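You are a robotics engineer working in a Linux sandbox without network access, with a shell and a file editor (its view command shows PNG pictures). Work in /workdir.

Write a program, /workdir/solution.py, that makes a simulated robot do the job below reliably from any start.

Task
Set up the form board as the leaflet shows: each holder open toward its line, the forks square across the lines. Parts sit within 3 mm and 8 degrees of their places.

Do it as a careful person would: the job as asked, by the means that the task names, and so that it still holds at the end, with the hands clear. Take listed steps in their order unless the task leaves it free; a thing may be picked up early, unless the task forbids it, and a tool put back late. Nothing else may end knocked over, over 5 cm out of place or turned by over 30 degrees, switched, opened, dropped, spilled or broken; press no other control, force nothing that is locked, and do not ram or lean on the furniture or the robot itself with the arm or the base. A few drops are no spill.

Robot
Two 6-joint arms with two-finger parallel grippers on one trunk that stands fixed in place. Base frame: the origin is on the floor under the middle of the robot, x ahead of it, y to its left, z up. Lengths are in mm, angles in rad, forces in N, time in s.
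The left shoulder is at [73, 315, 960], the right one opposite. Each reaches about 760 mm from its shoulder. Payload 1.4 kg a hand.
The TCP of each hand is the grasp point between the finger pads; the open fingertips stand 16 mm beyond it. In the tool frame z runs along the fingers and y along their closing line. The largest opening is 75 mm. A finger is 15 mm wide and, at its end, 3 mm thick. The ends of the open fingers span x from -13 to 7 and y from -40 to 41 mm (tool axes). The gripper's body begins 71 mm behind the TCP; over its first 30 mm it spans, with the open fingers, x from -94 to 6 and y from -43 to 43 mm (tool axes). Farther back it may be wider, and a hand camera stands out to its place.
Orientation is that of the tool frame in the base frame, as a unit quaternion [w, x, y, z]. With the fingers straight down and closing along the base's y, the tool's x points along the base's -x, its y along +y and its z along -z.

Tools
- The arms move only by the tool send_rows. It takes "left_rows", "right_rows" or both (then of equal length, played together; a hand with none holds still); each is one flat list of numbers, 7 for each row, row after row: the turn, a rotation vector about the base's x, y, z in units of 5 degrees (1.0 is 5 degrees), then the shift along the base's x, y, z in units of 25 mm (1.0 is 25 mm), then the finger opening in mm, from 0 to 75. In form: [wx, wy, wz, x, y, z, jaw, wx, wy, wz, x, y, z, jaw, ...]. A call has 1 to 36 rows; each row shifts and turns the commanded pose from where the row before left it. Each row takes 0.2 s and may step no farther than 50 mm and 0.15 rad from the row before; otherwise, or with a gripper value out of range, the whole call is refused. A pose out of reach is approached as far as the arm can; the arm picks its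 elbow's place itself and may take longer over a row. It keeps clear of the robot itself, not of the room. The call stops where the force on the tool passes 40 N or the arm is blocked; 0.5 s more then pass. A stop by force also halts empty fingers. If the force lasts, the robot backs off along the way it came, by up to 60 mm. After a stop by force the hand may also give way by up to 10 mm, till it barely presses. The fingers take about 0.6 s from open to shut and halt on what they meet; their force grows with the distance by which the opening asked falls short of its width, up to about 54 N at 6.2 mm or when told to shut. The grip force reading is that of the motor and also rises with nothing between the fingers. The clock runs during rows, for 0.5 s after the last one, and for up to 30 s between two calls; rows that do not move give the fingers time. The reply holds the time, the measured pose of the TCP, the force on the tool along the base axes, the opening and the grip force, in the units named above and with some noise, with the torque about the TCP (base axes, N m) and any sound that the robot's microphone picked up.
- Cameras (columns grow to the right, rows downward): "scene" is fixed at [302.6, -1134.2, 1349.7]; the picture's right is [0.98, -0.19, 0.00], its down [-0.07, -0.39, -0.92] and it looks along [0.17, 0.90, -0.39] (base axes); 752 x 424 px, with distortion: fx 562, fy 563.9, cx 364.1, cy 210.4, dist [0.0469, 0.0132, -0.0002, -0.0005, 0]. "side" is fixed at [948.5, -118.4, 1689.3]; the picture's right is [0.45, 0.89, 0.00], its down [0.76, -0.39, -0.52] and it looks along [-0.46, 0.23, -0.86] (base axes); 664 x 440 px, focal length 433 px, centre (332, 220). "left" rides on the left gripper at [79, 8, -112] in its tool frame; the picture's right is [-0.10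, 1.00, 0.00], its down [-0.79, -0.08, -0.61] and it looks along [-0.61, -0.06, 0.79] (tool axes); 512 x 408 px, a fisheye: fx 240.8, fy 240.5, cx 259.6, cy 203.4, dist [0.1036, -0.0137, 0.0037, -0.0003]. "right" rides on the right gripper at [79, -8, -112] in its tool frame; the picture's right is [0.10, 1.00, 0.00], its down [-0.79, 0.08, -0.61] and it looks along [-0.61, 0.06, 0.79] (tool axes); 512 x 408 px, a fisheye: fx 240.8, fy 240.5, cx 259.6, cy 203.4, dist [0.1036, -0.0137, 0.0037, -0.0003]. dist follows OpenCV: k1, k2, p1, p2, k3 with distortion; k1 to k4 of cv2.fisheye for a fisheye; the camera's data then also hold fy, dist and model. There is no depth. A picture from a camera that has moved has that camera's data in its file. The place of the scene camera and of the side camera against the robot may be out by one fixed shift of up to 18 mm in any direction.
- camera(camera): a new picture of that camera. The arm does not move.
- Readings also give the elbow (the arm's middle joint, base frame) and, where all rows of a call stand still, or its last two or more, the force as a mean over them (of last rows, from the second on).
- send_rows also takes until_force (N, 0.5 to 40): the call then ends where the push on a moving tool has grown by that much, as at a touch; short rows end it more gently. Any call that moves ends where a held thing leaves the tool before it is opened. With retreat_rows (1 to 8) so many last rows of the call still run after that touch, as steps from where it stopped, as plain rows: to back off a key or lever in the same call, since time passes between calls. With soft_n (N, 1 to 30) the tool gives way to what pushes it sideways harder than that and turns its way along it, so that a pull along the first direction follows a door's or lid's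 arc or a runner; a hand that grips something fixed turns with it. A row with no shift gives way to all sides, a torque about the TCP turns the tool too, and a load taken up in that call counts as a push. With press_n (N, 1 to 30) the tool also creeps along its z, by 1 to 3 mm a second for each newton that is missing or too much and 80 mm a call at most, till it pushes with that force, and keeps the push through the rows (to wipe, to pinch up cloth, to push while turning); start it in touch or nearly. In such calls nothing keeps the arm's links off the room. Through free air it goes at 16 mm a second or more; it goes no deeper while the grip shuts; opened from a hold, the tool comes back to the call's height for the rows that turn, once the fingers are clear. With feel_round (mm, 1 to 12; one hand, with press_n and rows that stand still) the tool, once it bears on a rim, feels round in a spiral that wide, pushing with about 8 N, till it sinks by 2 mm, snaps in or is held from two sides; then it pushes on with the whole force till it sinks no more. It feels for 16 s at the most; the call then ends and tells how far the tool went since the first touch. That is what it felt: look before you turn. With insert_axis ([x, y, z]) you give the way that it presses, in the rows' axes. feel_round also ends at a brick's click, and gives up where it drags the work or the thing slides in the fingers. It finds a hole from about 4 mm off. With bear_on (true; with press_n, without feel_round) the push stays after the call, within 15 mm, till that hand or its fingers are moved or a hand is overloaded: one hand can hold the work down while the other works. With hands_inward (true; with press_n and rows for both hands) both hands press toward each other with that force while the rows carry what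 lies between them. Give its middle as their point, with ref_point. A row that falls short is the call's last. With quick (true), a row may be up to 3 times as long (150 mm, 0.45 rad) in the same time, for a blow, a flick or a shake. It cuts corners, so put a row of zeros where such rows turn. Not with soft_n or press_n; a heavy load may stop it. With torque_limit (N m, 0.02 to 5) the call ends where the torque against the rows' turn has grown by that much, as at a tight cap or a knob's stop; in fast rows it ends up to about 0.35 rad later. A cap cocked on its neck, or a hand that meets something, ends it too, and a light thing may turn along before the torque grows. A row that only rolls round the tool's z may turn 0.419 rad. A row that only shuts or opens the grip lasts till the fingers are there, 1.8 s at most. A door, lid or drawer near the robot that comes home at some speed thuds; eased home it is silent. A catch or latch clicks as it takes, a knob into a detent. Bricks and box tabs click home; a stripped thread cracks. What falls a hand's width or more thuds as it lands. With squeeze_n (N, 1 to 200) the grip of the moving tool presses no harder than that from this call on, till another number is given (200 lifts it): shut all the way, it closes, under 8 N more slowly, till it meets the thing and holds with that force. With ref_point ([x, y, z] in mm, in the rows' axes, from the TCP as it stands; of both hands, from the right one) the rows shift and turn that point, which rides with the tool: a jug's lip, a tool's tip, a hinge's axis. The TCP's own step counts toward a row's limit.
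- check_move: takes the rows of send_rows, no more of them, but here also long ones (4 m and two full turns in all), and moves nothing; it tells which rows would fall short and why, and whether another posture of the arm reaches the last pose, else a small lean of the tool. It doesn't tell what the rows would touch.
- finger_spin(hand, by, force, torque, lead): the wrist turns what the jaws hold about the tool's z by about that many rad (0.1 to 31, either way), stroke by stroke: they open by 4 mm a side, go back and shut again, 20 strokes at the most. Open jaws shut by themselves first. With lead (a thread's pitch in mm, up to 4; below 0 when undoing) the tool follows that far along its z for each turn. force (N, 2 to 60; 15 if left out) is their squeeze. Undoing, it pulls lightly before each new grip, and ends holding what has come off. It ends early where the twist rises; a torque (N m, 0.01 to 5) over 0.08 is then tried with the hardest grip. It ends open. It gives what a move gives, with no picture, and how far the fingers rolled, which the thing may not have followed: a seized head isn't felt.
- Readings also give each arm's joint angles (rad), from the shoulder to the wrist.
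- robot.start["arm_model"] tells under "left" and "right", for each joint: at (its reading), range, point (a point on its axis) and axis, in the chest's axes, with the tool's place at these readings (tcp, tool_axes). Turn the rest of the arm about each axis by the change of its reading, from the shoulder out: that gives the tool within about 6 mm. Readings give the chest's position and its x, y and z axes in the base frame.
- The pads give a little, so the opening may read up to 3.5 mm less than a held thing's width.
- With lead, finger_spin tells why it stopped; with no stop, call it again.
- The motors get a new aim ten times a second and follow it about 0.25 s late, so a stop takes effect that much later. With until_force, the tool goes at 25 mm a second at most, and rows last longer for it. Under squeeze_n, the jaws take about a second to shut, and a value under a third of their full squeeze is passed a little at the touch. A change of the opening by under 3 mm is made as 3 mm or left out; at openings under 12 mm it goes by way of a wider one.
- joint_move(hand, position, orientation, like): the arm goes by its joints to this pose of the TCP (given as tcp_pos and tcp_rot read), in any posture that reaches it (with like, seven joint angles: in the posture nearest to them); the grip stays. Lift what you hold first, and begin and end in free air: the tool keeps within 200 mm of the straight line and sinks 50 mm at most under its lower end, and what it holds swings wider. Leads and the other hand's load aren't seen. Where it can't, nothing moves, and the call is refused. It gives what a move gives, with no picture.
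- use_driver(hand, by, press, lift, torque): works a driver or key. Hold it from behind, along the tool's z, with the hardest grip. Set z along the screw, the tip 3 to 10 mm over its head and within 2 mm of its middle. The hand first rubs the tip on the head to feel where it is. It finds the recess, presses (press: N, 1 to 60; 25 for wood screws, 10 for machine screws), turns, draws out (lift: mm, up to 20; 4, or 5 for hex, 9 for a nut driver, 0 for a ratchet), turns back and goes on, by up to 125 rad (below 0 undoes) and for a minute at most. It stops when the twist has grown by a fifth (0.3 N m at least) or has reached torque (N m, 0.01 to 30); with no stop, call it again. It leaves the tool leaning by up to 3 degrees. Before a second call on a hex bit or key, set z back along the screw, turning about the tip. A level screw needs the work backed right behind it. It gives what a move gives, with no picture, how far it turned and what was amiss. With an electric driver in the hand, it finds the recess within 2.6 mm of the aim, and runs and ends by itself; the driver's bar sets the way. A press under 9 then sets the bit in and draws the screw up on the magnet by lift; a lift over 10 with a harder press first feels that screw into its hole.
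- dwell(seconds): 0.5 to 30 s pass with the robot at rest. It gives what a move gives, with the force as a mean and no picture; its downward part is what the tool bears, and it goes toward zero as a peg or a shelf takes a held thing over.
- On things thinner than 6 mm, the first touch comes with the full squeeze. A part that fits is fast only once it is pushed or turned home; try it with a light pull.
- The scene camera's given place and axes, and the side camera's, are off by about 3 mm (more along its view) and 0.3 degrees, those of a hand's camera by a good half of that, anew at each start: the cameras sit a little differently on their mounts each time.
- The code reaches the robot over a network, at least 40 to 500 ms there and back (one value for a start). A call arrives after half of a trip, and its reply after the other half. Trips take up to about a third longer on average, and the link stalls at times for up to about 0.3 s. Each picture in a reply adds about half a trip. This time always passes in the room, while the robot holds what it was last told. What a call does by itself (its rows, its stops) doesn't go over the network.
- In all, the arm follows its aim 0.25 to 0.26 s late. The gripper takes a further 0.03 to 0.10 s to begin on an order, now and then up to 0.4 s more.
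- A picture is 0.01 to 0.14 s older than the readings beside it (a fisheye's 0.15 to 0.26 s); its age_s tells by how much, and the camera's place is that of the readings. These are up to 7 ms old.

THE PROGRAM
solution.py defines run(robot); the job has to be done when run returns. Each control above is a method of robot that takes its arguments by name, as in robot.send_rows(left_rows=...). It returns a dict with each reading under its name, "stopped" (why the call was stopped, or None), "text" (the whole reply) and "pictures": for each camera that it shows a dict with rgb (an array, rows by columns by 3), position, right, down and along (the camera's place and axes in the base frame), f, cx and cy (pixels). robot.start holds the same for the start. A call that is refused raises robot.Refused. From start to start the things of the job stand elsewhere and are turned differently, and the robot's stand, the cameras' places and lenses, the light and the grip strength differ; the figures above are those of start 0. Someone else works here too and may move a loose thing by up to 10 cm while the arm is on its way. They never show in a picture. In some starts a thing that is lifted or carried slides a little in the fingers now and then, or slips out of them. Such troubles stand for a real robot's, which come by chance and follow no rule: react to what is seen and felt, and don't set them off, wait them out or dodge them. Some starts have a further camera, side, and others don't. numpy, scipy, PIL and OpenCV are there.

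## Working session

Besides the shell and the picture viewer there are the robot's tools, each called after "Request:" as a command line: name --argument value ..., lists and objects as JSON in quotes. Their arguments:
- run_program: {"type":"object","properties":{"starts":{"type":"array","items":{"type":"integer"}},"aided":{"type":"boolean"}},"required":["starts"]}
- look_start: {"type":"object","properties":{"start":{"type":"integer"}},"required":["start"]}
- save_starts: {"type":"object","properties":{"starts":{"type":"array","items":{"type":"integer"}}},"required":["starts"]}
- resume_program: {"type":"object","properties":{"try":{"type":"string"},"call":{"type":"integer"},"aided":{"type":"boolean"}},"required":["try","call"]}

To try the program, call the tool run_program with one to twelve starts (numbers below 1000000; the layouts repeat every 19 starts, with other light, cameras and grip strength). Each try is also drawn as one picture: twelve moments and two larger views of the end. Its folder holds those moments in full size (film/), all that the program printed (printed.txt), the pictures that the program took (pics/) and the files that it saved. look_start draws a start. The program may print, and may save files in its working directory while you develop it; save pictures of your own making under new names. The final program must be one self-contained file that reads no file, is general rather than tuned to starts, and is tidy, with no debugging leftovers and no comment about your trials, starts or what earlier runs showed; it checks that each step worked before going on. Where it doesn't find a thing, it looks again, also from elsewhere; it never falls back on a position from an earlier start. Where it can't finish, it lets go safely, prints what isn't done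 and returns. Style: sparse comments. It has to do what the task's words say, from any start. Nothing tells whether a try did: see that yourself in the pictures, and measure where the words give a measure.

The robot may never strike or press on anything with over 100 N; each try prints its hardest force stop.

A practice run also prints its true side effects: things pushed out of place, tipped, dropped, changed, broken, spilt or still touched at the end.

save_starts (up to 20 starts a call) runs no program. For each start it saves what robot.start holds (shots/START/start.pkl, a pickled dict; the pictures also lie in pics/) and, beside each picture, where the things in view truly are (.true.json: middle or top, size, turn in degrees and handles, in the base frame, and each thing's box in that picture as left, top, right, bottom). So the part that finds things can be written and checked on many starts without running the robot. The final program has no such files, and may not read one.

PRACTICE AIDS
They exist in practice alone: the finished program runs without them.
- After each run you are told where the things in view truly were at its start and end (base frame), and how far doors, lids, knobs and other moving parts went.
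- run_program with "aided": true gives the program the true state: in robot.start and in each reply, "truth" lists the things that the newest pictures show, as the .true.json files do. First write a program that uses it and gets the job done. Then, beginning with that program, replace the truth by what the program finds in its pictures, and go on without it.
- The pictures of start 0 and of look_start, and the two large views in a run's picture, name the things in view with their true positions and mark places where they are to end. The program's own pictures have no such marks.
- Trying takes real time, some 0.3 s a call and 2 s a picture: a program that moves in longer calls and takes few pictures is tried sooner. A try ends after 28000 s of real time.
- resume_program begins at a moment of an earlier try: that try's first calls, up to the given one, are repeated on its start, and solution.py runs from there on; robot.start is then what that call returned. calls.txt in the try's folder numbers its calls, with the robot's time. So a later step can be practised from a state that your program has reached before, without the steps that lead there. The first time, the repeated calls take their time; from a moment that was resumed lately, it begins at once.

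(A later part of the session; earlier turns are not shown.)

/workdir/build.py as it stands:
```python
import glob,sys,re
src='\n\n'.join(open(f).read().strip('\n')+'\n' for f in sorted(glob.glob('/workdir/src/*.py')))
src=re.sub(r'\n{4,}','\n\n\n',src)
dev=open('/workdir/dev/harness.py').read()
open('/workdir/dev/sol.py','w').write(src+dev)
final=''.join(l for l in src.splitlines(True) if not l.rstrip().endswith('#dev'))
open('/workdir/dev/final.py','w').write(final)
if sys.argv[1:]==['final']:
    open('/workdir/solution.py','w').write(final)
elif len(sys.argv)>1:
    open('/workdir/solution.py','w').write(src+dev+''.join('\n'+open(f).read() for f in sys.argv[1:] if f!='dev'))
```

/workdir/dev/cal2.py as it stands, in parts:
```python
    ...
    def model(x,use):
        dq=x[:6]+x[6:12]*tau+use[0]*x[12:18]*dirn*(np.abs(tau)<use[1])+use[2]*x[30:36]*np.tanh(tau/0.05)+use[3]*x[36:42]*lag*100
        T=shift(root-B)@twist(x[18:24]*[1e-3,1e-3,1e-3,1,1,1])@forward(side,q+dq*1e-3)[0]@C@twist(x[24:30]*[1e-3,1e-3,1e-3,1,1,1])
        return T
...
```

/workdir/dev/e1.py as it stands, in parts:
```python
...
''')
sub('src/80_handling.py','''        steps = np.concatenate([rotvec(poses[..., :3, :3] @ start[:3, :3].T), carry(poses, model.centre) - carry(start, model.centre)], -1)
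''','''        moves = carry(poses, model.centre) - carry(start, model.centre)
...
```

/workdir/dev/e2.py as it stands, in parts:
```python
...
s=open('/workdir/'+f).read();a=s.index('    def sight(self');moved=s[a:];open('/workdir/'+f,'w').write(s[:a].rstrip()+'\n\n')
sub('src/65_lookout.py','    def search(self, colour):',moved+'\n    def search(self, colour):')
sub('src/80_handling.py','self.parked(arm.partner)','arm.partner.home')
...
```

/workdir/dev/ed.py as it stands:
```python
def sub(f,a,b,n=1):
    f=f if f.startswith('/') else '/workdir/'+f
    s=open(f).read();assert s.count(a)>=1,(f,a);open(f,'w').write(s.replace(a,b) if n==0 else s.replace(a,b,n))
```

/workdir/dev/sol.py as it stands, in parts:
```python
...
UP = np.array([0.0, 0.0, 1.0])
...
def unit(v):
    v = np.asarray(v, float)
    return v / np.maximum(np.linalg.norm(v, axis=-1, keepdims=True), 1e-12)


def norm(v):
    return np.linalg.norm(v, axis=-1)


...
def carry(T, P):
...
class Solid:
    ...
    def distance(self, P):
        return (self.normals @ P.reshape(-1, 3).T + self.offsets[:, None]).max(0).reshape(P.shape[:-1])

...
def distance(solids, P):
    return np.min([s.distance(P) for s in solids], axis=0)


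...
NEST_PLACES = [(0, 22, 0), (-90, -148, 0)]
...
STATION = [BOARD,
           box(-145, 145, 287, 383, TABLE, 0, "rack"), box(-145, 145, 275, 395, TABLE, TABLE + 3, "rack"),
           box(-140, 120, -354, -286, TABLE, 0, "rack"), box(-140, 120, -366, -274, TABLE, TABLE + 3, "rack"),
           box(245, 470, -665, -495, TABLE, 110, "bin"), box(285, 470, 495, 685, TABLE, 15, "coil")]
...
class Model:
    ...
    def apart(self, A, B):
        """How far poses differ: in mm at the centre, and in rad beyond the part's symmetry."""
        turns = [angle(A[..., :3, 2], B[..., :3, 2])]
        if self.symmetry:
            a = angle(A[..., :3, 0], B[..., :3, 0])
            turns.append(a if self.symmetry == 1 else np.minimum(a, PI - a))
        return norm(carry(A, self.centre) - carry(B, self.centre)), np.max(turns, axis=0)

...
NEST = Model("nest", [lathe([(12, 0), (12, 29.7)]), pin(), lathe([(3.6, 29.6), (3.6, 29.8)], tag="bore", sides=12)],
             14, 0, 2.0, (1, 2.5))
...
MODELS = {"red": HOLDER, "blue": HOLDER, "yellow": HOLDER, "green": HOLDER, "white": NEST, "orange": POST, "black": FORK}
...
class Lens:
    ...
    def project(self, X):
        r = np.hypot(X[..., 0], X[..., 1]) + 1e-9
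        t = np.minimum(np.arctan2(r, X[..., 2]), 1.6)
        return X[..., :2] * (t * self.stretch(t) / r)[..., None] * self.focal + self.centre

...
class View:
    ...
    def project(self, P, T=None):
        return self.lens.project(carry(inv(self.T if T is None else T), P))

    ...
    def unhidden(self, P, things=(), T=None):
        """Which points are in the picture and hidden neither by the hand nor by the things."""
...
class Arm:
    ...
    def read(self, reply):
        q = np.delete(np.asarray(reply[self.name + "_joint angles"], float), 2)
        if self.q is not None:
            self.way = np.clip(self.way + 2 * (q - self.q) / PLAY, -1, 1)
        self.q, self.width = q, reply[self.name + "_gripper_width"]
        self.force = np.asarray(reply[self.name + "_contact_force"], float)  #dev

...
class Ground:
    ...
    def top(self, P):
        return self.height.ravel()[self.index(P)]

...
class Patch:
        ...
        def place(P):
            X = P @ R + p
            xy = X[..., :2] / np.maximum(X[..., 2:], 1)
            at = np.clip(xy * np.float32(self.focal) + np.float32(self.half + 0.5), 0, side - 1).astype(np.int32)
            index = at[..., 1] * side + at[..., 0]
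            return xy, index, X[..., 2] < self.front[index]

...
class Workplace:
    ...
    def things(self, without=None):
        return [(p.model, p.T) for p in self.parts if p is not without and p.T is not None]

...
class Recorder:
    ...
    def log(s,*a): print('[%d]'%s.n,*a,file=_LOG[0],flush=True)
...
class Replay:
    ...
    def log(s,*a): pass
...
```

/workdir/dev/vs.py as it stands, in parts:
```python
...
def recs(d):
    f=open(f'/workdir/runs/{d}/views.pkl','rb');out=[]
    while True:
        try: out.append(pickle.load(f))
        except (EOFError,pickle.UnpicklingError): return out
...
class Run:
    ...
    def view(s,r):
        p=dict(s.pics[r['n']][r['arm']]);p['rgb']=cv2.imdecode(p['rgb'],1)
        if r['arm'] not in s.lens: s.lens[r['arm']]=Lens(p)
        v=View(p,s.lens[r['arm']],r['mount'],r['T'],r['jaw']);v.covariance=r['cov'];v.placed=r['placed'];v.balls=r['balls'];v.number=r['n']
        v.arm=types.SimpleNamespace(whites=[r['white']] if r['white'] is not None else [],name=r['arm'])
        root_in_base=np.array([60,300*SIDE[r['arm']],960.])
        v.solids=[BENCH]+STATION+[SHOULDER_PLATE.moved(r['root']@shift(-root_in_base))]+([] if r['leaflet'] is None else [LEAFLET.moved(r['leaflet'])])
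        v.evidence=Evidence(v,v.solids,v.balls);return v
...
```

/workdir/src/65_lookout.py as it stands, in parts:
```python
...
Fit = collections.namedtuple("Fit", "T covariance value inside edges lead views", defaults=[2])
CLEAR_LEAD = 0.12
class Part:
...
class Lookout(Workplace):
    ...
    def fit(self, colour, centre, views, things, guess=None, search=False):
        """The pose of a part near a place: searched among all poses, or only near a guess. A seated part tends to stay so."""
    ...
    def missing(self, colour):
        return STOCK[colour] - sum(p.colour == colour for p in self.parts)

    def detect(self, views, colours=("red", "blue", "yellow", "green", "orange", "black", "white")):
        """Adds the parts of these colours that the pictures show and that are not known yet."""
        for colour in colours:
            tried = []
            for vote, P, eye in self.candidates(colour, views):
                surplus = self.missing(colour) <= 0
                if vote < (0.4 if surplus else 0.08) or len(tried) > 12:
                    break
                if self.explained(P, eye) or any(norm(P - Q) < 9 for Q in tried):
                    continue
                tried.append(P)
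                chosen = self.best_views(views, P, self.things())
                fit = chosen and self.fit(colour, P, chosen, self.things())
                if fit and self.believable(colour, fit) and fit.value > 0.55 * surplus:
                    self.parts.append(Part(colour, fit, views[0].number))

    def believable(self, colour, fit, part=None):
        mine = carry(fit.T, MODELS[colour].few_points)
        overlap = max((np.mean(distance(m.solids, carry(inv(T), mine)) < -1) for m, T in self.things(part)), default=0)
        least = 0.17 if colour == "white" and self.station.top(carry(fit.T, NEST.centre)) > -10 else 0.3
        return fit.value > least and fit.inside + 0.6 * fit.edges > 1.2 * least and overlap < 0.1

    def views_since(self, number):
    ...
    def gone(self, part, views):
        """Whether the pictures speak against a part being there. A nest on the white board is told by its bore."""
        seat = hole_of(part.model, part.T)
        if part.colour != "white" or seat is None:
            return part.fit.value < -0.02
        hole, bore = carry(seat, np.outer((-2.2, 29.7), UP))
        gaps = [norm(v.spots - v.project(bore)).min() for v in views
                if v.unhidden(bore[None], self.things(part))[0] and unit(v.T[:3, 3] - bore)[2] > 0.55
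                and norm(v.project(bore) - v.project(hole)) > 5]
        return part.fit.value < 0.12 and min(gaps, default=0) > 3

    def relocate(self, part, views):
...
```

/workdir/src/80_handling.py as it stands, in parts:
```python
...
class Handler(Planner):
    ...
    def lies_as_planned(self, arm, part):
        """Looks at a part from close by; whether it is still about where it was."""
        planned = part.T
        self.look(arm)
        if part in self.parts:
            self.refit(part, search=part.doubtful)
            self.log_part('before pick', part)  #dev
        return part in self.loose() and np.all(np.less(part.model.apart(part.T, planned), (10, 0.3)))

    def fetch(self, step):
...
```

```bash
cd /workdir; cat dev/ev.sh; grep -v "^\[[0-9]*\]     " runs/037_start307/log.txt | grep -E "===|stock|TROUBLE|review|replanned|no " | cut -c1-210 | head -70; grep -A17 -m1 stock runs/037_start307/log.txt | cut -c1-120
```

```text
#!/bin/bash
# notable events of a batch
for d in /workdir/runs/$1_*; do echo "## $(basename $d) layout $(( ${d##*start} % 19 )) steps $(grep -c '===' $d/log.txt)"; grep -E "DRAG|BARRED|ASTRAY|NO STEP|TROUBLE|no way|no room|replanned|SLID|missed|pushed|CLEAR|VERDICT|Error|stock [0-9]+ \{'" $d/log.txt | sed -E 's/ +/ /g' | cut -c1-${3:-150} | head -${2:-14}; done
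[102] stock 7 {'green': 1, 'white': 2, 'black': 5} open 8 leaflet [233. -87.] views 4
[155] review black [-6.04 -0.42 15.91] [ 0.23 -0.13  1.    0.75] [0.91 0.73 0.14 0.25 1.  ] [7.48 1.26]
[176] inspected white [ 339.4 -298.8    5.4] tilt 145 yaw 68.9 [-0.09 -0.11 -0.03  0.12  2.  ] no truth 
[179] review white [ 255.   -292.25   10.79] [-0.09 -0.03  1.    0.46] [0.53 0.14 0.58 0.15 1.  ] [5.07 1.5 ]
[182] inspected white [ 249.9 -289.6   10.2] tilt 130 yaw 72.5 [0.29 0.03 0.34 0.01 2.  ] no truth 
[182] === black [-1 -3 11] tilt 63 right cost 11.4 tool tilt 26 grasp at [ 0.  0. 56.] dir [ 0.   0.6 -0.8] y [-1.  0.  0.] CLEAR [100. -70.   0.] t 1439 cpu 72
[185] before pick black [-1.2 -5.5 10. ] tilt 61 yaw 58.7 [0.71 0.73 0.14 0.25 3.  ] no truth 
[193] released black [-0.8 -4.7 11.2] tilt 59 yaw 58.7 [0.9  0.68 0.25 0.25 1.  ] no truth 
[199] inspected black [ 0.1 -6.1  7.9] tilt 94 yaw 56.3 [0.62 0.6  0.34 0.25 2.  ] no truth 
[199] === black [ 0 -6  7] tilt 94 right cost 9.4 tool tilt 6 grasp at [0. 4. 4.] dir [-0. -1. -0.] y [-1.  0.  0.] CLEAR [ -93. -447.  -12.] t 1468 cpu 76
[202] before pick black [ 0.5 -5.8  7.2] tilt 94 yaw 57.0 [1.07 0.76 0.44 0.25 2.  ] no truth 
[207] hold gripped w 26.9 stay [0.2 0.8 0.5] alt [7.8 1.  0.2] gain 0.13 of 0.81  no truth
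[212] hold carried w 26.9 stay [0.  0.1 0.1] alt [ 1.9 -2.3  3.6] gain 0.10 of 1.14  no truth
[218] released black [ -97.3 -437.7  -12.2] tilt 91 yaw 24.3 [1.76 1.23 0.63 0.25 1.  ] no truth 
[224] inspected black [ -96.5 -438.4  -11.8] tilt 90 yaw 25.4 [1.52 1.11 0.55 0.25 2.  ] no truth 
[224] === white [ 249 -289   10] tilt 130 right cost 8.7 tool tilt 48 grasp at [ 0.  0. 17.] dir [-1.   0.  -0.1] y [0. 1. 0.] RELAY [-136. -462.   -8.] t 1512 cpu 82
[227] before pick white [ 248.7 -285.9    1.1] tilt 87 yaw -168.5 [0.35 0.05 0.49 0.05 2.  ] no truth 
[227] === DRAG white [ 248.67 -285.92    1.13] [-110.48   10.59    0.  ] [   0.13    0.74    0.66  240.72    0.99   -0.13   -0.05 -295.25    0.05    0.66   -0.75   26.78]
[230] review white [ 248.67 -285.92    1.13] [-0.45 -0.1   1.    0.35] [0.24 0.07 0.26 0.14 1.  ] [16.92  0.08]
[233] review white [ 305.99 -309.36   -0.35] [-0.57 -0.24  0.89  0.36] [0.28 0.39 0.18 0.09 1.  ] [31.58  2.74]
[245] review white [ 327.12 -304.37   -0.49] [-0.48 -0.22  0.94  0.34] [ 0.2   0.17 -0.19  0.15  1.  ] [30.54  2.49]
[269] inspected white [ 254.1 -277.8   10.9] tilt 91 yaw -176.0 [ 0.24 -0.02  0.3   0.1   2.  ] no truth 
[269] === DRAG white [ 254.13 -277.78   10.88] None None
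[269] === NO STEP white [([254, -277, 10], 0)]
[275] inspected white [ 253.4 -279.5    9.8] tilt 91 yaw -176.7 [0.32 0.   0.45 0.25 2.  ] no truth 
[275] === DRAG white [ 253.42 -279.48    9.8 ] [-8.44 91.14  0.  ] [   0.01   -0.75    0.66  245.33   -1.     -0.04   -0.03 -273.66    0.05   -0.66   -0.75   34.92]
[278] review white [ 253.42 -279.48    9.8 ] [-0.04  0.33  1.    0.32] [0.29 0.08 0.33 0.25 1.  ] [12.25  0.11]
[278] before pick white [ 253.  -278.3   11.1] tilt 94 yaw 9.5 [ 0.17 -0.02  0.31  0.05  3.  ] no truth 
[288] inspected white [ 252.  -292.4    4.7] tilt 96 yaw -173.5 [0.26 0.03 0.26 0.09 2.  ] no truth 
[288] === white [ 251 -292    4] tilt 96 right cost 13.3 tool tilt 46 grasp at [ 0.  0. 22.] dir [0.9 0.  0.4] y [0. 1. 0.] RELAY [-158. -411.   -8.] t 1632 cpu 107
[291] review white [ 251.98 -292.38    4.71] [-0.33 -0.11  1.    0.26] [ 0.25 -0.04  0.44  0.09  1.  ] [23.84  0.21]
[294] review white [ 292.73 -303.77   -0.21] [-0.41 -0.18  0.91  0.3 ] [0.21 0.11 0.28 0.25 1.  ] [38.62  0.47]
[297] inspected white [ 252.4 -277.4   11.8] tilt 85 yaw 12.0 [ 0.32 -0.01  0.52  0.11  2.  ] no truth 
[297] === DRAG white [ 252.42 -277.42   11.77] None None
[297] === white [ 252 -277   11] tilt 85 right cost 15.1 tool tilt 53 grasp at [ 0.  0. 22.] dir [-1.   0.   0.3] y [0. 1. 0.] RELAY [  -2. -393.   -8.] t 1650 cpu 111
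[300] review white [ 252.42 -277.42   11.77] [-0.1   0.15  1.    0.32] [0.44 0.09 0.36 0.25 1.  ] [14.77  0.11]
[300] before pick white [ 249.4 -287.4    1.1] tilt 87 yaw 9.1 [0.29 0.01 0.42 0.25 2.  ] no truth 
[300] === DRAG white [ 249.39 -287.41    1.15] [-110.46   10.86    0.  ] [   0.13    0.74    0.66  241.62    0.99   -0.13   -0.05 -295.26    0.05    0.66   -0.75   26.67]
[305] review white [ 249.39 -287.41    1.15] [-0.43 -0.13  1.    0.29] [0.22 0.09 0.21 0.1  1.  ] [18.37  0.02]
[311] inspected white [ 327.6 -295.9   -5.2] tilt 178 yaw 6.2 [0.03 0.3  0.37 0.25 2.  ] no truth 
[311] === DRAG white [ 327.57 -295.86   -5.24] None None
[311] === DRAG white [ 251.48 -286.13    6.35] [-110.93    3.      0.  ] [  -0.02   -0.75    0.66  244.01   -1.     -0.02   -0.05 -293.91    0.05   -0.66   -0.75   32.37]
[314] review white [ 327.57 -295.86   -5.24] [-0.13 -0.23  0.94  0.03] [ 0.08  0.11 -0.08  0.13  1.  ] [30.62  2.23]
[314] review white [ 251.48 -286.13    6.35] [-0.15  0.22  1.    0.44] [0.33 0.11 0.34 0.25 1.  ] [12.72  0.45]
[314] before pick white [ 253.8 -287.4    9.4] tilt 89 yaw 7.1 [ 0.12 -0.01  0.23  0.25  2.  ] no truth 
[325] inspected white [ 248.  -283.     5.4] tilt 81 yaw -137.8 [0.31 0.04 0.42 0.13 2.  ] no truth 
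[325] === white [ 248 -283    5] tilt 81 right cost 8.0 tool tilt 54 grasp at [ 0.  0. 22.] dir [ 0.9  0.  -0.5] y [0. 1. 0.] DIRECT [ -90. -148.    0.] t 1705 cpu 121
[328] before pick white [ 247.9 -281.     5.9] tilt 83 yaw -15.4 [0.36 0.08 0.35 0.25 2.  ] no truth 
[337] released white [ 247.1 -279.6    5.9] tilt 78 yaw -21.5 [0.34 0.07 0.43 0.25 1.  ] no truth 
[340] review white [ 247.12 -279.64    5.95] [-0.18  0.27  1.    0.34] [0.37 0.05 0.36 0.25 1.  ] [12.66  0.37]
[343] inspected white [ 251.5 -279.2    6.8] tilt 89 yaw -172.7 [ 0.21 -0.01  0.36  0.09  2.  ] no truth 
[343] === DRAG white [ 327.57 -295.86   -5.24] None None
[343] === DRAG white [ 251.53 -279.21    6.77] [-110.58    9.46    0.  ] [   0.12    0.74    0.66  244.12    0.99   -0.12   -0.04 -284.25    0.05    0.66   -0.75   32.03]
[346] review white [ 251.53 -279.21    6.77] [-0.18 -0.05  1.    0.21] [0.21 0.06 0.24 0.02 1.  ] [8.04 0.03]
[346] before pick white [ 252.5 -271.4   11.6] tilt 94 yaw -177.7 [0.14 0.04 0.16 0.06 2.  ] no truth 
[357] inspected white [ 250.5 -281.7    5.8] tilt 81 yaw -6.4 [0.25 0.01 0.36 0.11 2.  ] no truth 
[357] === DRAG white [ 327.57 -295.86   -5.24] None None
[357] === DRAG white [ 250.47 -281.67    5.77] [-110.56    9.88    0.  ] [  -0.33   -0.47    0.82  253.82   -0.85    0.53   -0.05 -283.41   -0.41   -0.71   -0.57   23.68]
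[360] review white [ 327.57 -295.86   -5.24] [-0.17 -0.2   0.91  0.03] [0.18 0.09 0.22 0.25 1.  ] [24.58  2.74]
[360] review white [ 250.47 -281.67    5.77] [-0.05  0.12  1.    0.25] [0.3  0.06 0.15 0.25 1.  ] [10.88  0.48]
[360] before pick white [ 247.5 -271.1    2.5] tilt 92 yaw -2.2 [ 0.2  -0.03  0.39  0.12  2.  ] no truth 
[360] === DRAG white [ 327.57 -295.86   -5.24] None None
[360] === DRAG white [ 247.53 -271.12    2.45] [-110.69    8.17    0.  ] [   0.11    0.74    0.66  239.24    0.99   -0.12   -0.03 -281.66    0.05    0.66   -0.75   27.8 ]
[363] review white [ 247.53 -271.12    2.45] [-0.31 -0.06  1.    0.2 ] [0.17 0.04 0.21 0.06 1.  ] [11.17  2.98]
[369] inspected white [ 347.5 -301.2    5.3] tilt 38 yaw -114.1 [-0.03 -0.28  0.16  0.02  2.  ] no truth 
[369] === DRAG white [ 327.57 -295.86   -5.24] None None
[369] === NO STEP white [([327, -295, -5], 0)]
[375] review black [ -96.52 -438.38  -11.84] [0.17 0.18 0.74 1.52] [0.64 0.46 0.36 0.25 1.  ] [1.43 0.06]
[375] inspected white [ 333.6 -294.6   12.1] tilt 39 yaw 80.2 [-0.09  0.12  0.36  0.06  2.  ] no truth 
[381] inspected white [ 250.1 -284.5    7.1] tilt 80 yaw 116.6 [0.28 0.01 0.37 0.11 2.  ] no truth 
[102] stock 7 {'green': 1, 'white': 2, 'black': 5} open 8 leaflet [233. -87.] views 4
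[102]     red [  0.1 200.   11.8] tilt 0 yaw -89.2 [1.09 0.71 0.67 0.25 3.  ]
[102]     blue [118.1  69.7  11.8] tilt 0 yaw -179.9 [0.76 0.58 0.45 0.25 2.  ]
[102]     yellow [ -89.8 -202.    12.5] tilt 0 yaw 90.5 [1.22 0.71 0.88 0.25 2.  ]
[102]     orange [-54.8 -61.   28. ] tilt 0 yaw 38.7 [0.79 0.69 0.3  0.25 3.  ]
[102]     orange [-26.9 -12.3  27.8] tilt 0 yaw -40.8 [0.87 0.78 0.23 0.19 3.  ]
[102]     orange [  29.1 -108.1   27.9] tilt 0 yaw 2.5 [0.81 0.66 0.3  0.25 2.  ]
[102]     orange [24.9 93.8 28. ] tilt 0 yaw -6.2 [0.81 0.69 0.3  0.25 3.  ]
[155] review black [-6.04 -0.42 15.91] [ 0.23 -0.13  1.    0.75] [0.91 0.73 0.14 0.25 1.  ] [7.48 1.26]
[176] inspected white [ 339.4 -298.8    5.4] tilt 145 yaw 68.9 [-0.09 -0.11 -0.03  0.12  2.  ] no truth 
[179] review white [ 255.   -292.25   10.79] [-0.09 -0.03  1.    0.46] [0.53 0.14 0.58 0.15 1.  ] [5.07 1.5 ]
[182] inspected white [ 249.9 -289.6   10.2] tilt 130 yaw 72.5 [0.29 0.03 0.34 0.01 2.  ] no truth 
[182] === black [-1 -3 11] tilt 63 right cost 11.4 tool tilt 26 grasp at [ 0.  0. 56.] dir [ 0.   0.6 -0.8] y [-1.  0.  
[185] before pick black [-1.2 -5.5 10. ] tilt 61 yaw 58.7 [0.71 0.73 0.14 0.25 3.  ] no truth 
[188] at grasp [ 0.02  0.04  0.06 -0.41 -0.13 -0.65] opening 51
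[189] gripped 0.0 of 29.0
[193] released black [-0.8 -4.7 11.2] tilt 59 yaw 58.7 [0.9  0.68 0.25 0.25 1.  ] no truth 
[199] inspected black [ 0.1 -6.1  7.9] tilt 94 yaw 56.3 [0.62 0.6  0.34 0.25 2.  ] no truth 
```

```bash
cd /workdir/dev; python3 - <<'E'
from ed import sub
L='src/65_lookout.py'
sub(L,'''        least = 0.17 if colour == "white" and self.station.top(carry(fit.T, NEST.centre)) > -10 else 0.3
        return fit.value > least and fit.inside + 0.6 * fit.edges > 1.2 * least and overlap < 0.1
''','''        below = carry(fit.T, MODELS[colour].centre) * (1, 1, 0)
        faint = colour == "white" and any(s.tag in ("board", "rack") and s.distance(below) < 5 for s in STATION)
        least = 0.17 if faint else 0.3
        plain = fit.inside + 0.6 * fit.edges > 1.2 * least and (faint or colour != "white" or fit.inside > 0.2)
        return fit.value > least and plain and overlap < 0.1

    def bore_gaps(self, seat, views, things):
        """Per picture that can tell, how many pixels from a dark spot the bore of a nest in this seat would be."""
        hole, bore = carry(seat, np.outer((-2.2, 29.7), UP))
        return [norm(v.spots - v.project(bore)).min() for v in views
                if v.unhidden(bore[None], things)[0] and unit(v.T[:3, 3] - bore)[2] > 0.55
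                and norm(v.project(bore) - v.project(hole)) > 5]

    def detect_seated_nests(self, views):
        for T in map(place_pose, NEST_PLACES):
            found = np.less(self.bore_gaps(T, views, self.things()), 2)
            known = any(norm(carry(at, m.centre) - carry(T, NEST.centre)) < 20 for m, at in self.things())
            if self.missing("white") > 0 and not known and found.sum() >= max(2, 0.6 * len(found)):
                self.parts.append(Part("white", Fit(T, np.eye(6), 0.1, 0, 0, CLEAR_LEAD), views[0].number))
''')
sub(L,'''        hole, bore = carry(seat, np.outer((-2.2, 29.7), UP))
        gaps = [norm(v.spots - v.project(bore)).min() for v in views
                if v.unhidden(bore[None], self.things(part))[0] and unit(v.T[:3, 3] - bore)[2] > 0.55
                and norm(v.project(bore) - v.project(hole)) > 5]
        return part.fit.value < 0.12 and min(gaps, default=0) > 3
''','''        return part.fit.value < 0.12 and min(self.bore_gaps(seat, views, self.things(part)), default=0) > 3
''')
sub(L,'''        for colour in colours:
            tried = []
''','''        for colour in colours:
            if colour == "white":
                self.detect_seated_nests(views)
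            tried = []
''')
E
cd ..; python3 build.py dev; cd dev; cat > q3.py <<'E'
# seated nests by their bores: found at the end, not found at the start; inside values of loose nests
from vs import *
import sys,glob,os,multiprocessing as mp
def one(d):
    if 'VERDICT ok' not in open(f'../runs/{d}/log.txt').read(): return None
    R=Run(d);out=[d]
    first=[r for r in R.recs if not r['parts']]
    for rs,parts in ((first,[r for r in R.recs if r['parts']][0]['parts']),([r for r in R.recs[-6:] if r['hold'] is None],R.recs[-1]['parts'])):
        V=[R.view(r) for r in rs if r['placed']]
        L=Lookout.__new__(Lookout);L.parts=[Part(c,Fit(T,0,1,1,1,1),0) for c,T,_ in parts if c!='white'];L.detect_seated_nests(V)
        out.append(2-L.missing('white'))
    loose=[(f[0],f[1],*T[:3,3]) for r in R.recs for c,T,f in r['parts'] if c=='white' and T[2,3]<-3]
    out.append(np.array(sorted(set(loose),key=lambda x:x[1])[:2]).round(2).tolist())
    return out
if __name__=='__main__':
    ds=[os.path.basename(os.path.dirname(f)) for f in sorted(glob.glob('../runs/0[123]*/views.pkl')) if '037' not in f]
    with mp.Pool(2) as P: res=[r for r in P.map(one,ds,1) if r]
    print(len(res),'start',np.bincount([r[1] for r in res]),'end',np.bincount([r[2] for r in res]))
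    for r in res:
        if r[3] and r[3][0][1]<.4: print(r)
E
time OMP_NUM_THREADS=1 python3 q3.py
```

```text
35 start [35] end [ 0  4 31]
['021_start128', 0, 1, [[0.62, 0.34, -39.78, 255.16, -9.08], [0.61, 0.38, -47.25, 431.17, -8.07]]]
['022_start146', 0, 2, [[0.48, 0.29, -149.57, 445.9, -8.07], [0.83, 0.5, 84.09, 254.21, -7.55]]]
['022_start149', 0, 2, [[0.85, 0.37, -187.09, 38.5, -6.07], [0.93, 0.56, -58.3, 439.1, -8.07]]]
['024_start160', 0, 2, [[0.85, 0.36, -183.05, 403.26, -7.43], [0.87, 0.4, 2.01, 260.02, -5.97]]]
['024_start165', 0, 2, [[0.63, 0.39, 84.87, 255.61, -9.02], [0.7, 0.49, -136.65, 455.13, -8.07]]]
['028_start176', 0, 2, [[0.75, 0.32, -13.86, 267.04, -5.87], [1.02, 0.51, -183.22, 238.21, -5.4]]]
['030_start207', 0, 2, [[0.77, 0.36, 1.01, 399.5, -5.58], [1.14, 0.6, -159.5, 264.09, -5.61]]]
['030_start209', 0, 2, [[0.82, 0.33, -192.86, 132.26, -5.8], [0.78, 0.34, 47.91, 255.28, -6.0]]]
real	1m10.939s
user	2m14.752s
sys	0m2.246s
```

```bash
cd /workdir; sed -i 's/or fit.inside > 0.2)/or fit.inside > 0.16)/' src/65_lookout.py; python3 build.py dev
```

```text
(no output)
```

Request:
resume_program --try "035_start307" --call 592 --aided true

```text
start 307: the program ran to its end; ended at 2001 s after 392 calls; force stops 0; side effects: none; picture: runs/038_start307/film.png
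truly, at the start (base frame, mm): clip nest middle [714.0, 158.0, 762.0], turned 51.0 degrees; clip nest middle [744.0, 338.0, 762.0], turned -105.0 degrees; guide post middle [279.0, 144.0, 776.0], turned 62.0 degrees; guide post middle [351.0, 450.0, 777.0], turned 137.0 degrees; guide post middle [670.0, 231.0, 776.0], turned -15.0 degrees; guide post middle [443.0, 223.0, 760.0], turned -23.0 degrees; routing fork middle [485.0, 312.0, 783.0], turned -90.0 degrees; routing fork middle [485.0, 258.0, 783.0], turned -90.0 degrees; routing fork middle [535.0, 312.0, 783.0], turned -90.0 degrees; routing fork middle [535.0, 258.0, 783.0], turned -90.0 degrees; routing fork middle [585.0, 312.0, 783.0], turned -90.0 degrees; connector holder middle [477.0, -307.0, 758.0], turned -1.0 degrees; connector holder middle [302.0, -312.0, 758.0], turned -172.0 degrees; connector holder middle [289.0, -447.0, 762.0], turned 60.0 degrees; connector holder middle [377.0, -491.0, 762.0], turned -26.0 degrees
truly, at the end (base frame, mm): clip nest middle [370.0, -198.0, 768.0], turned -12.0 degrees; clip nest middle [460.0, -28.0, 768.0], turned -151.0 degrees; guide post middle [489.0, -158.0, 782.0], turned -144.0 degrees; guide post middle [485.0, 44.0, 782.0], turned 141.0 degrees; guide post middle [433.0, -62.0, 782.0], turned -19.0 degrees; guide post middle [405.0, -111.0, 782.0], turned -80.0 degrees; routing fork middle [448.0, -48.0, 767.0], turned 130.0 degrees; routing fork middle [460.0, 90.0, 783.0], turned -90.0 degrees; routing fork middle [460.0, -125.0, 783.0], turned -91.0 degrees; routing fork middle [495.0, -205.0, 783.0], turned -46.0 degrees; routing fork middle [370.0, -155.0, 783.0], turned -90.0 degrees; connector holder middle [460.0, 150.0, 768.0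], turned 90.0 degrees; connector holder middle [578.0, 20.0, 768.0], turned 0.0 degrees; connector holder middle [370.0, -252.0, 768.0], turned -90.0 degrees; connector holder middle [540.0, -250.0, 768.0], turned -45.0 degrees
Not done: the black fork at (66, 70) on the board
VERDICT BAD [('red', [0.0, 200.0], np.float64(27.3), 180), ('blue', [118.0, 70.0], np.float64(162.4), 45)] [428.71 180.  ]
calls 392 clock 2001.0 cpu 289
```

```bash
cd /workdir; cut -c1-170 runs/038_start307/log.txt | head -70
```

```text
[90] stock 6 {'green': 1, 'white': 1, 'orange': 2, 'black': 5} open 9 leaflet [235. -94.] views 10
[90]     red [  0.2 200.2  12.2] tilt 0 yaw -89.4 [0.79 0.52 0.53 0.25 4.  ]
[90]     blue [118.   69.8  12.1] tilt 0 yaw -179.8 [0.69 0.48 0.38 0.25 4.  ]
[90]     yellow [ -89.8 -201.8    9.8] tilt 0 yaw 90.7 [0.8  0.54 0.32 0.25 3.  ]
[90]     orange [-54.8 -61.   28. ] tilt 0 yaw 81.3 [0.58 0.46 0.17 0.25 4.  ]
[90]     orange [25.1 93.9 27.8] tilt 0 yaw 75.7 [0.61 0.43 0.18 0.25 4.  ]
[90]     white [-0.2 22.  13.7] tilt 0 yaw -21.8 [-0.04 -0.09  0.02  0.06  4.  ]
[99] review black [  0.07 139.88  10.38] [0.1  0.06 0.6  0.65] [0.37 0.42 0.21 0.05 1.  ] [0.81 0.12]
[122] review black [-0.9  -5.03  7.08] [ 0.21 -0.06  0.77  0.55] [0.6  0.61 0.11 0.2  1.  ] [2.11 0.1 ]
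[134] review black [  35.05 -154.97    8.17] [0.12 0.1  0.99 0.53] [0.51 0.15 0.2  0.25 1.  ] [1.28 0.16]
[137] review black [ -89.97 -105.02    8.78] [0.04 0.25 1.   0.68] [0.53 0.21 0.36 0.25 1.  ] [1.09 0.12]
[143] review black [  35.05 -154.97    8.17] [0.11 0.07 0.67 0.53] [0.44 0.11 0.21 0.25 1.  ] [2.97 0.2 ]
[143] review orange [  43.34 -100.82   13.37] [-0.43 -0.15  1.    0.94] [1.   0.81 0.22 0.16 1.  ] [11.72  0.72]
[149] review orange [ -6.21 -25.98   8.2 ] [-0.62 -0.12  0.61  0.88] [0.19 0.64 0.04 0.04 1.  ] [20.44  1.37]
[149] review orange [ 34.3  -93.65  15.39] [-0.53 -0.16  0.89  1.  ] [0.9  0.67 0.34 0.25 1.  ] [20.16  1.35]
[161] review orange [-15.27 -21.97  13.95] [-0.2  -0.09  0.99  0.92] [0.74 0.53 0.26 0.25 1.  ] [21.28  1.39]
[187] review black [  0.07 139.88  10.38] [0.22 0.13 1.   0.65] [0.53 0.3  0.27 0.25 1.  ] [0.98 0.13]
[190] review black [  0.07 139.88  10.38] [0.08 0.12 1.   0.65] [0.5  0.25 0.27 0.25 1.  ] [1.02 0.18]
[195] inspected white [-0.1 22.1 13.8] tilt 0 yaw -27.2 [-0.06 -0.01 -0.08 -0.05  2.  ] no truth SITS
[195] inspected green [  79.9 -199.9   11.3] tilt 0 yaw 135.1 [0.76 0.52 0.62 0.17 2.  ] no truth SITS
[206] inspected black [  0.1 139.8   9.2] tilt 0 yaw -179.7 [0.73 0.56 0.3  0.25 3.  ] no truth SITS
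[206] inspected black [-0.4 -6.2  8.5] tilt 92 yaw 56.7 [0.55 0.5  0.3  0.25 2.  ] no truth 
[206] inspected black [ -89.8 -105.2    9.3] tilt 0 yaw -0.8 [0.62 0.4  0.33 0.25 2.  ] no truth SITS
[206] inspected black [  35.1 -155.1    9.5] tilt 0 yaw 44.3 [0.6  0.31 0.32 0.19 2.  ] no truth SITS
[206] === orange [-26 -12  28] tilt 0 right cost 5.7 tool tilt 52 grasp at [ 2.  0. 41.] dir [-0.8  0.  -0.6] y [0. 1. 0.] CLEAR [ -39. -465.  -10.] t 1485 cpu 79
[211] before pick orange [-27.  -12.2  27.7] tilt 0 yaw -22.1 [0.75 0.62 0.27 0.25 4.  ] no truth SITS
[211] === orange [-26 -12  27] tilt 0 right cost 6.0 tool tilt 37 grasp at [ 1.  0. 34.] dir [-0.6  0.  -0.8] y [0. 1. 0.] CLEAR [-53. 106.  10.] t 1503 cpu 84
[214] before pick orange [-27.1 -12.2  27.8] tilt 0 yaw -21.6 [0.74 0.62 0.25 0.25 4.  ] no truth SITS
[214] === orange [-27 -12  27] tilt 0 right cost 6.2 tool tilt 52 grasp at [ 2.  0. 41.] dir [-0.8  0.  -0.6] y [0. 1. 0.] CLEAR [  15. -210.   10.] t 1512 cpu 89
[217] before pick orange [-27.1 -12.3  27.7] tilt 0 yaw -21.7 [0.73 0.6  0.25 0.25 4.  ] no truth SITS
[217] === orange [-27 -12  27] tilt 0 right cost 6.0 tool tilt 37 grasp at [ 1.  0. 34.] dir [-0.6  0.  -0.8] y [0. 1. 0.] CLEAR [ -88. -405.  -10.] t 1520 cpu 94
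[220] before pick orange [-27.1 -12.2  27.7] tilt 0 yaw -22.4 [0.72 0.57 0.25 0.25 4.  ] no truth SITS
[220] === orange [-27 -12  27] tilt 0 right cost 6.0 tool tilt 37 grasp at [ 1.  0. 34.] dir [-0.6  0.  -0.8] y [0. 1. 0.] CLEAR [-117. -441.  -10.] t 1528 cpu 99
[222] before pick orange [-27.1 -12.2  27.7] tilt 0 yaw -22.0 [0.74 0.61 0.25 0.25 4.  ] no truth SITS
[222] === orange [-27 -12  27] tilt 0 right cost 6.0 tool tilt 37 grasp at [ 1.  0. 34.] dir [-0.6  0.  -0.8] y [0. 1. 0.] CLEAR [   6. -326.   10.] t 1534 cpu 104
[224] before pick orange [-27.1 -12.2  27.7] tilt 0 yaw -22.3 [0.72 0.57 0.25 0.25 4.  ] no truth SITS
[224] === orange [-27 -12  27] tilt 0 right cost 6.0 tool tilt 37 grasp at [ 1.  0. 34.] dir [-0.6  0.  -0.8] y [0. 1. 0.] CLEAR [-101. -390.  -10.] t 1541 cpu 109
[226] before pick orange [-27.1 -12.2  27.8] tilt 0 yaw -23.1 [0.72 0.57 0.24 0.25 4.  ] no truth SITS
[226] === orange [-27 -12  27] tilt 0 right cost 6.0 tool tilt 37 grasp at [ 1.  0. 34.] dir [-0.6  0.  -0.8] y [0. 1. 0.] CLEAR [-135. -411.  -10.] t 1548 cpu 114
[228] before pick orange [-27.1 -12.2  27.7] tilt 0 yaw -21.7 [0.74 0.61 0.26 0.25 4.  ] no truth SITS
[228] === orange [-27 -12  27] tilt 0 right cost 6.0 tool tilt 37 grasp at [ 1.  0. 34.] dir [-0.6  0.  -0.8] y [0. 1. 0.] CLEAR [-49. 174.  10.] t 1554 cpu 119
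[230] before pick orange [-27.1 -12.2  27.8] tilt 0 yaw -25.2 [0.72 0.57 0.25 0.25 4.  ] no truth SITS
[230] === orange [-27 -12  27] tilt 0 right cost 5.9 tool tilt 30 grasp at [ 1.  0. 26.] dir [-0.5  0.  -0.9] y [0. 1. 0.] CLEAR [-63. 167.  10.] t 1561 cpu 123
[233] before pick orange [-27.2 -12.4  27.8] tilt 0 yaw -23.0 [0.65 0.49 0.25 0.25 4.  ] no truth SITS
[233] === orange [-27 -12  27] tilt 0 right cost 6.0 tool tilt 37 grasp at [ 1.  0. 34.] dir [-0.6  0.  -0.8] y [0. 1. 0.] CLEAR [ -94. -428.  -10.] t 1568 cpu 127
[236] before pick orange [-27.  -12.2  27.7] tilt 0 yaw -22.2 [0.73 0.58 0.26 0.25 4.  ] no truth SITS
[236] === orange [-27 -12  27] tilt 0 right cost 6.0 tool tilt 38 grasp at [ 1.  0. 34.] dir [-0.6  0.  -0.8] y [0. 1. 0.] CLEAR [-65. 126.  10.] t 1575 cpu 132
[239] before pick orange [-27.  -12.2  27.7] tilt 0 yaw -21.8 [0.73 0.61 0.25 0.25 4.  ] no truth SITS
[239] === orange [-27 -12  27] tilt 0 right cost 6.0 tool tilt 37 grasp at [ 1.  0. 34.] dir [-0.6  0.  -0.8] y [0. 1. 0.] CLEAR [ -97. -428.  -10.] t 1583 cpu 137
[241] before pick orange [-27.  -12.3  27.7] tilt 0 yaw -21.6 [0.74 0.61 0.26 0.25 4.  ] no truth SITS
[241] === orange [-27 -12  27] tilt 0 right cost 6.0 tool tilt 37 grasp at [ 1.  0. 34.] dir [-0.6  0.  -0.8] y [0. 1. 0.] CLEAR [-111. -467.  -10.] t 1590 cpu 142
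[243] before pick orange [-27.  -12.2  27.7] tilt 0 yaw -22.1 [0.73 0.57 0.25 0.25 4.  ] no truth SITS
[260] inspected red [  0.2 200.1  12.1] tilt 0 yaw -89.3 [1.14 0.64 0.77 0.25 2.  ] err [-24.8 -10.9  -0.1] tilt 0/0 dyaw -179.3 SITS
[260] inspected blue [118.2  69.8  12. ] tilt 0 yaw 179.8 [0.97 0.57 0.67 0.25 4.  ] no truth SITS
[260] inspected yellow [ -89.6 -202.1   12.1] tilt 0 yaw 90.3 [1.08 0.68 0.77 0.25 3.  ] no truth SITS
[260] inspected orange [-54.6 -61.   27.6] tilt 0 yaw 108.5 [0.81 0.6  0.31 0.25 3.  ] no truth SITS
[260] inspected orange [25.1 93.9 27.9] tilt 0 yaw 116.4 [0.75 0.56 0.34 0.25 4.  ] no truth SITS
[260] inspected white [-0.1 22.2 14. ] tilt 0 yaw -27.2 [0.09 0.02 0.11 0.07 3.  ] no truth SITS
[260] inspected black [  0.3 139.5   9.5] tilt 0 yaw 180.0 [0.48 0.32 0.25 0.25 2.  ] no truth SITS
[260] inspected black [ 0.3 -5.9  7.3] tilt 93 yaw 57.1 [0.67 0.65 0.3  0.25 4.  ] no truth 
[260] inspected black [ -89.6 -105.3    9.3] tilt 0 yaw 0.4 [0.53 0.37 0.26 0.25 3.  ] no truth SITS
[260] inspected black [  0.1 -75.3   9.4] tilt 0 yaw 178.7 [0.44 0.3  0.24 0.25 4.  ] no truth SITS
[260] inspected black [  35.1 -155.1    9.2] tilt 0 yaw -135.0 [0.47 0.32 0.24 0.25 3.  ] no truth SITS
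[260] inspected orange [  29.1 -108.2   27.7] tilt 0 yaw 60.9 [0.68 0.52 0.32 0.25 4.  ] no truth SITS
[260] inspected green [  79.8 -200.1   11.5] tilt 0 yaw 135.1 [0.72 0.49 0.56 0.15 4.  ] no truth SITS
[260] inspected orange [-27.  -12.3  27.6] tilt 0 yaw 8.6 [0.78 0.62 0.25 0.25 4.  ] no truth SITS
[260] inspected white [ -89.8 -148.4   13.8] tilt 0 yaw -2.8 [0.12 0.03 0.14 0.1  3.  ] no truth SITS
[260] stock 15 {} open 1 leaflet [235. -94.] views 45
[260]     red [  0.2 200.1  12.1] tilt 0 yaw -89.3 [1.14 0.64 0.77 0.25 2.  ]
[260]     blue [118.2  69.8  12. ] tilt 0 yaw 179.8 [0.97 0.57 0.67 0.25 4.  ]
```

```bash
cd /workdir/dev; python3 - <<'E'
from ed import sub
H='src/80_handling.py'
sub(H,'''        """Looks at a part from close by; whether it is still about where it was."""
        planned = part.T
''','''        """Looks at a part from close by; whether it is still about where it was, and has not turned out to be in place."""
        planned, was_loose = part.T, part in self.loose()
''')
sub(H,'''        return part in self.loose() and np.all(np.less(part.model.apart(part.T, planned), (10, 0.3)))
''','''        wanted = part in (self.loose() if was_loose else self.parts)
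        return wanted and np.all(np.less(part.model.apart(part.T, planned), (10, 0.3)))
''')
E
cd ..; python3 build.py dev
```

```text
(no output)
```

Request:
resume_program --try "035_start307" --call 592 --aided true

```text
start 307: the program ran to its end; ended at 2379 s after 740 calls; force stops 0; side effects: none; picture: runs/039_start307/film.png
truly, at the start (base frame, mm): clip nest middle [714.0, 158.0, 762.0], turned 51.0 degrees; clip nest middle [744.0, 338.0, 762.0], turned -105.0 degrees; guide post middle [279.0, 144.0, 776.0], turned 62.0 degrees; guide post middle [351.0, 450.0, 777.0], turned 137.0 degrees; guide post middle [670.0, 231.0, 776.0], turned -15.0 degrees; guide post middle [443.0, 223.0, 760.0], turned -23.0 degrees; routing fork middle [485.0, 312.0, 783.0], turned -90.0 degrees; routing fork middle [485.0, 258.0, 783.0], turned -90.0 degrees; routing fork middle [535.0, 312.0, 783.0], turned -90.0 degrees; routing fork middle [535.0, 258.0, 783.0], turned -90.0 degrees; routing fork middle [585.0, 312.0, 783.0], turned -90.0 degrees; connector holder middle [477.0, -307.0, 758.0], turned -1.0 degrees; connector holder middle [302.0, -312.0, 758.0], turned -172.0 degrees; connector holder middle [289.0, -447.0, 762.0], turned 60.0 degrees; connector holder middle [377.0, -491.0, 762.0], turned -26.0 degrees
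truly, at the end (base frame, mm): clip nest middle [370.0, -198.0, 768.0], turned -12.0 degrees; clip nest middle [460.0, -28.0, 768.0], turned -152.0 degrees; guide post middle [489.0, -158.0, 782.0], turned -144.0 degrees; guide post middle [485.0, 44.0, 782.0], turned 141.0 degrees; guide post middle [433.0, -62.0, 782.0], turned 0.0 degrees; guide post middle [405.0, -111.0, 782.0], turned -80.0 degrees; routing fork middle [526.0, 20.0, 783.0], turned -1.0 degrees; routing fork middle [460.0, 90.0, 783.0], turned -90.0 degrees; routing fork middle [460.0, -125.0, 783.0], turned -91.0 degrees; routing fork middle [495.0, -205.0, 783.0], turned -46.0 degrees; routing fork middle [370.0, -155.0, 783.0], turned -90.0 degrees; connector holder middle [460.0, 150.0, 768.0], turned 90.0 degrees; connector holder middle [578.0, 20.0, 768.0], turned 0.0 degrees; connector holder middle [370.0, -252.0, 768.0], turned -90.0 degrees; connector holder middle [540.0, -250.0, 768.0], turned -45.0 degrees
VERDICT BAD [('red', [0.0, 200.0], np.float64(27.3), 180), ('blue', [118.0, 70.0], np.float64(162.4), 45)] [428.71 180.  ]
calls 740 clock 2378.3 cpu 172
```

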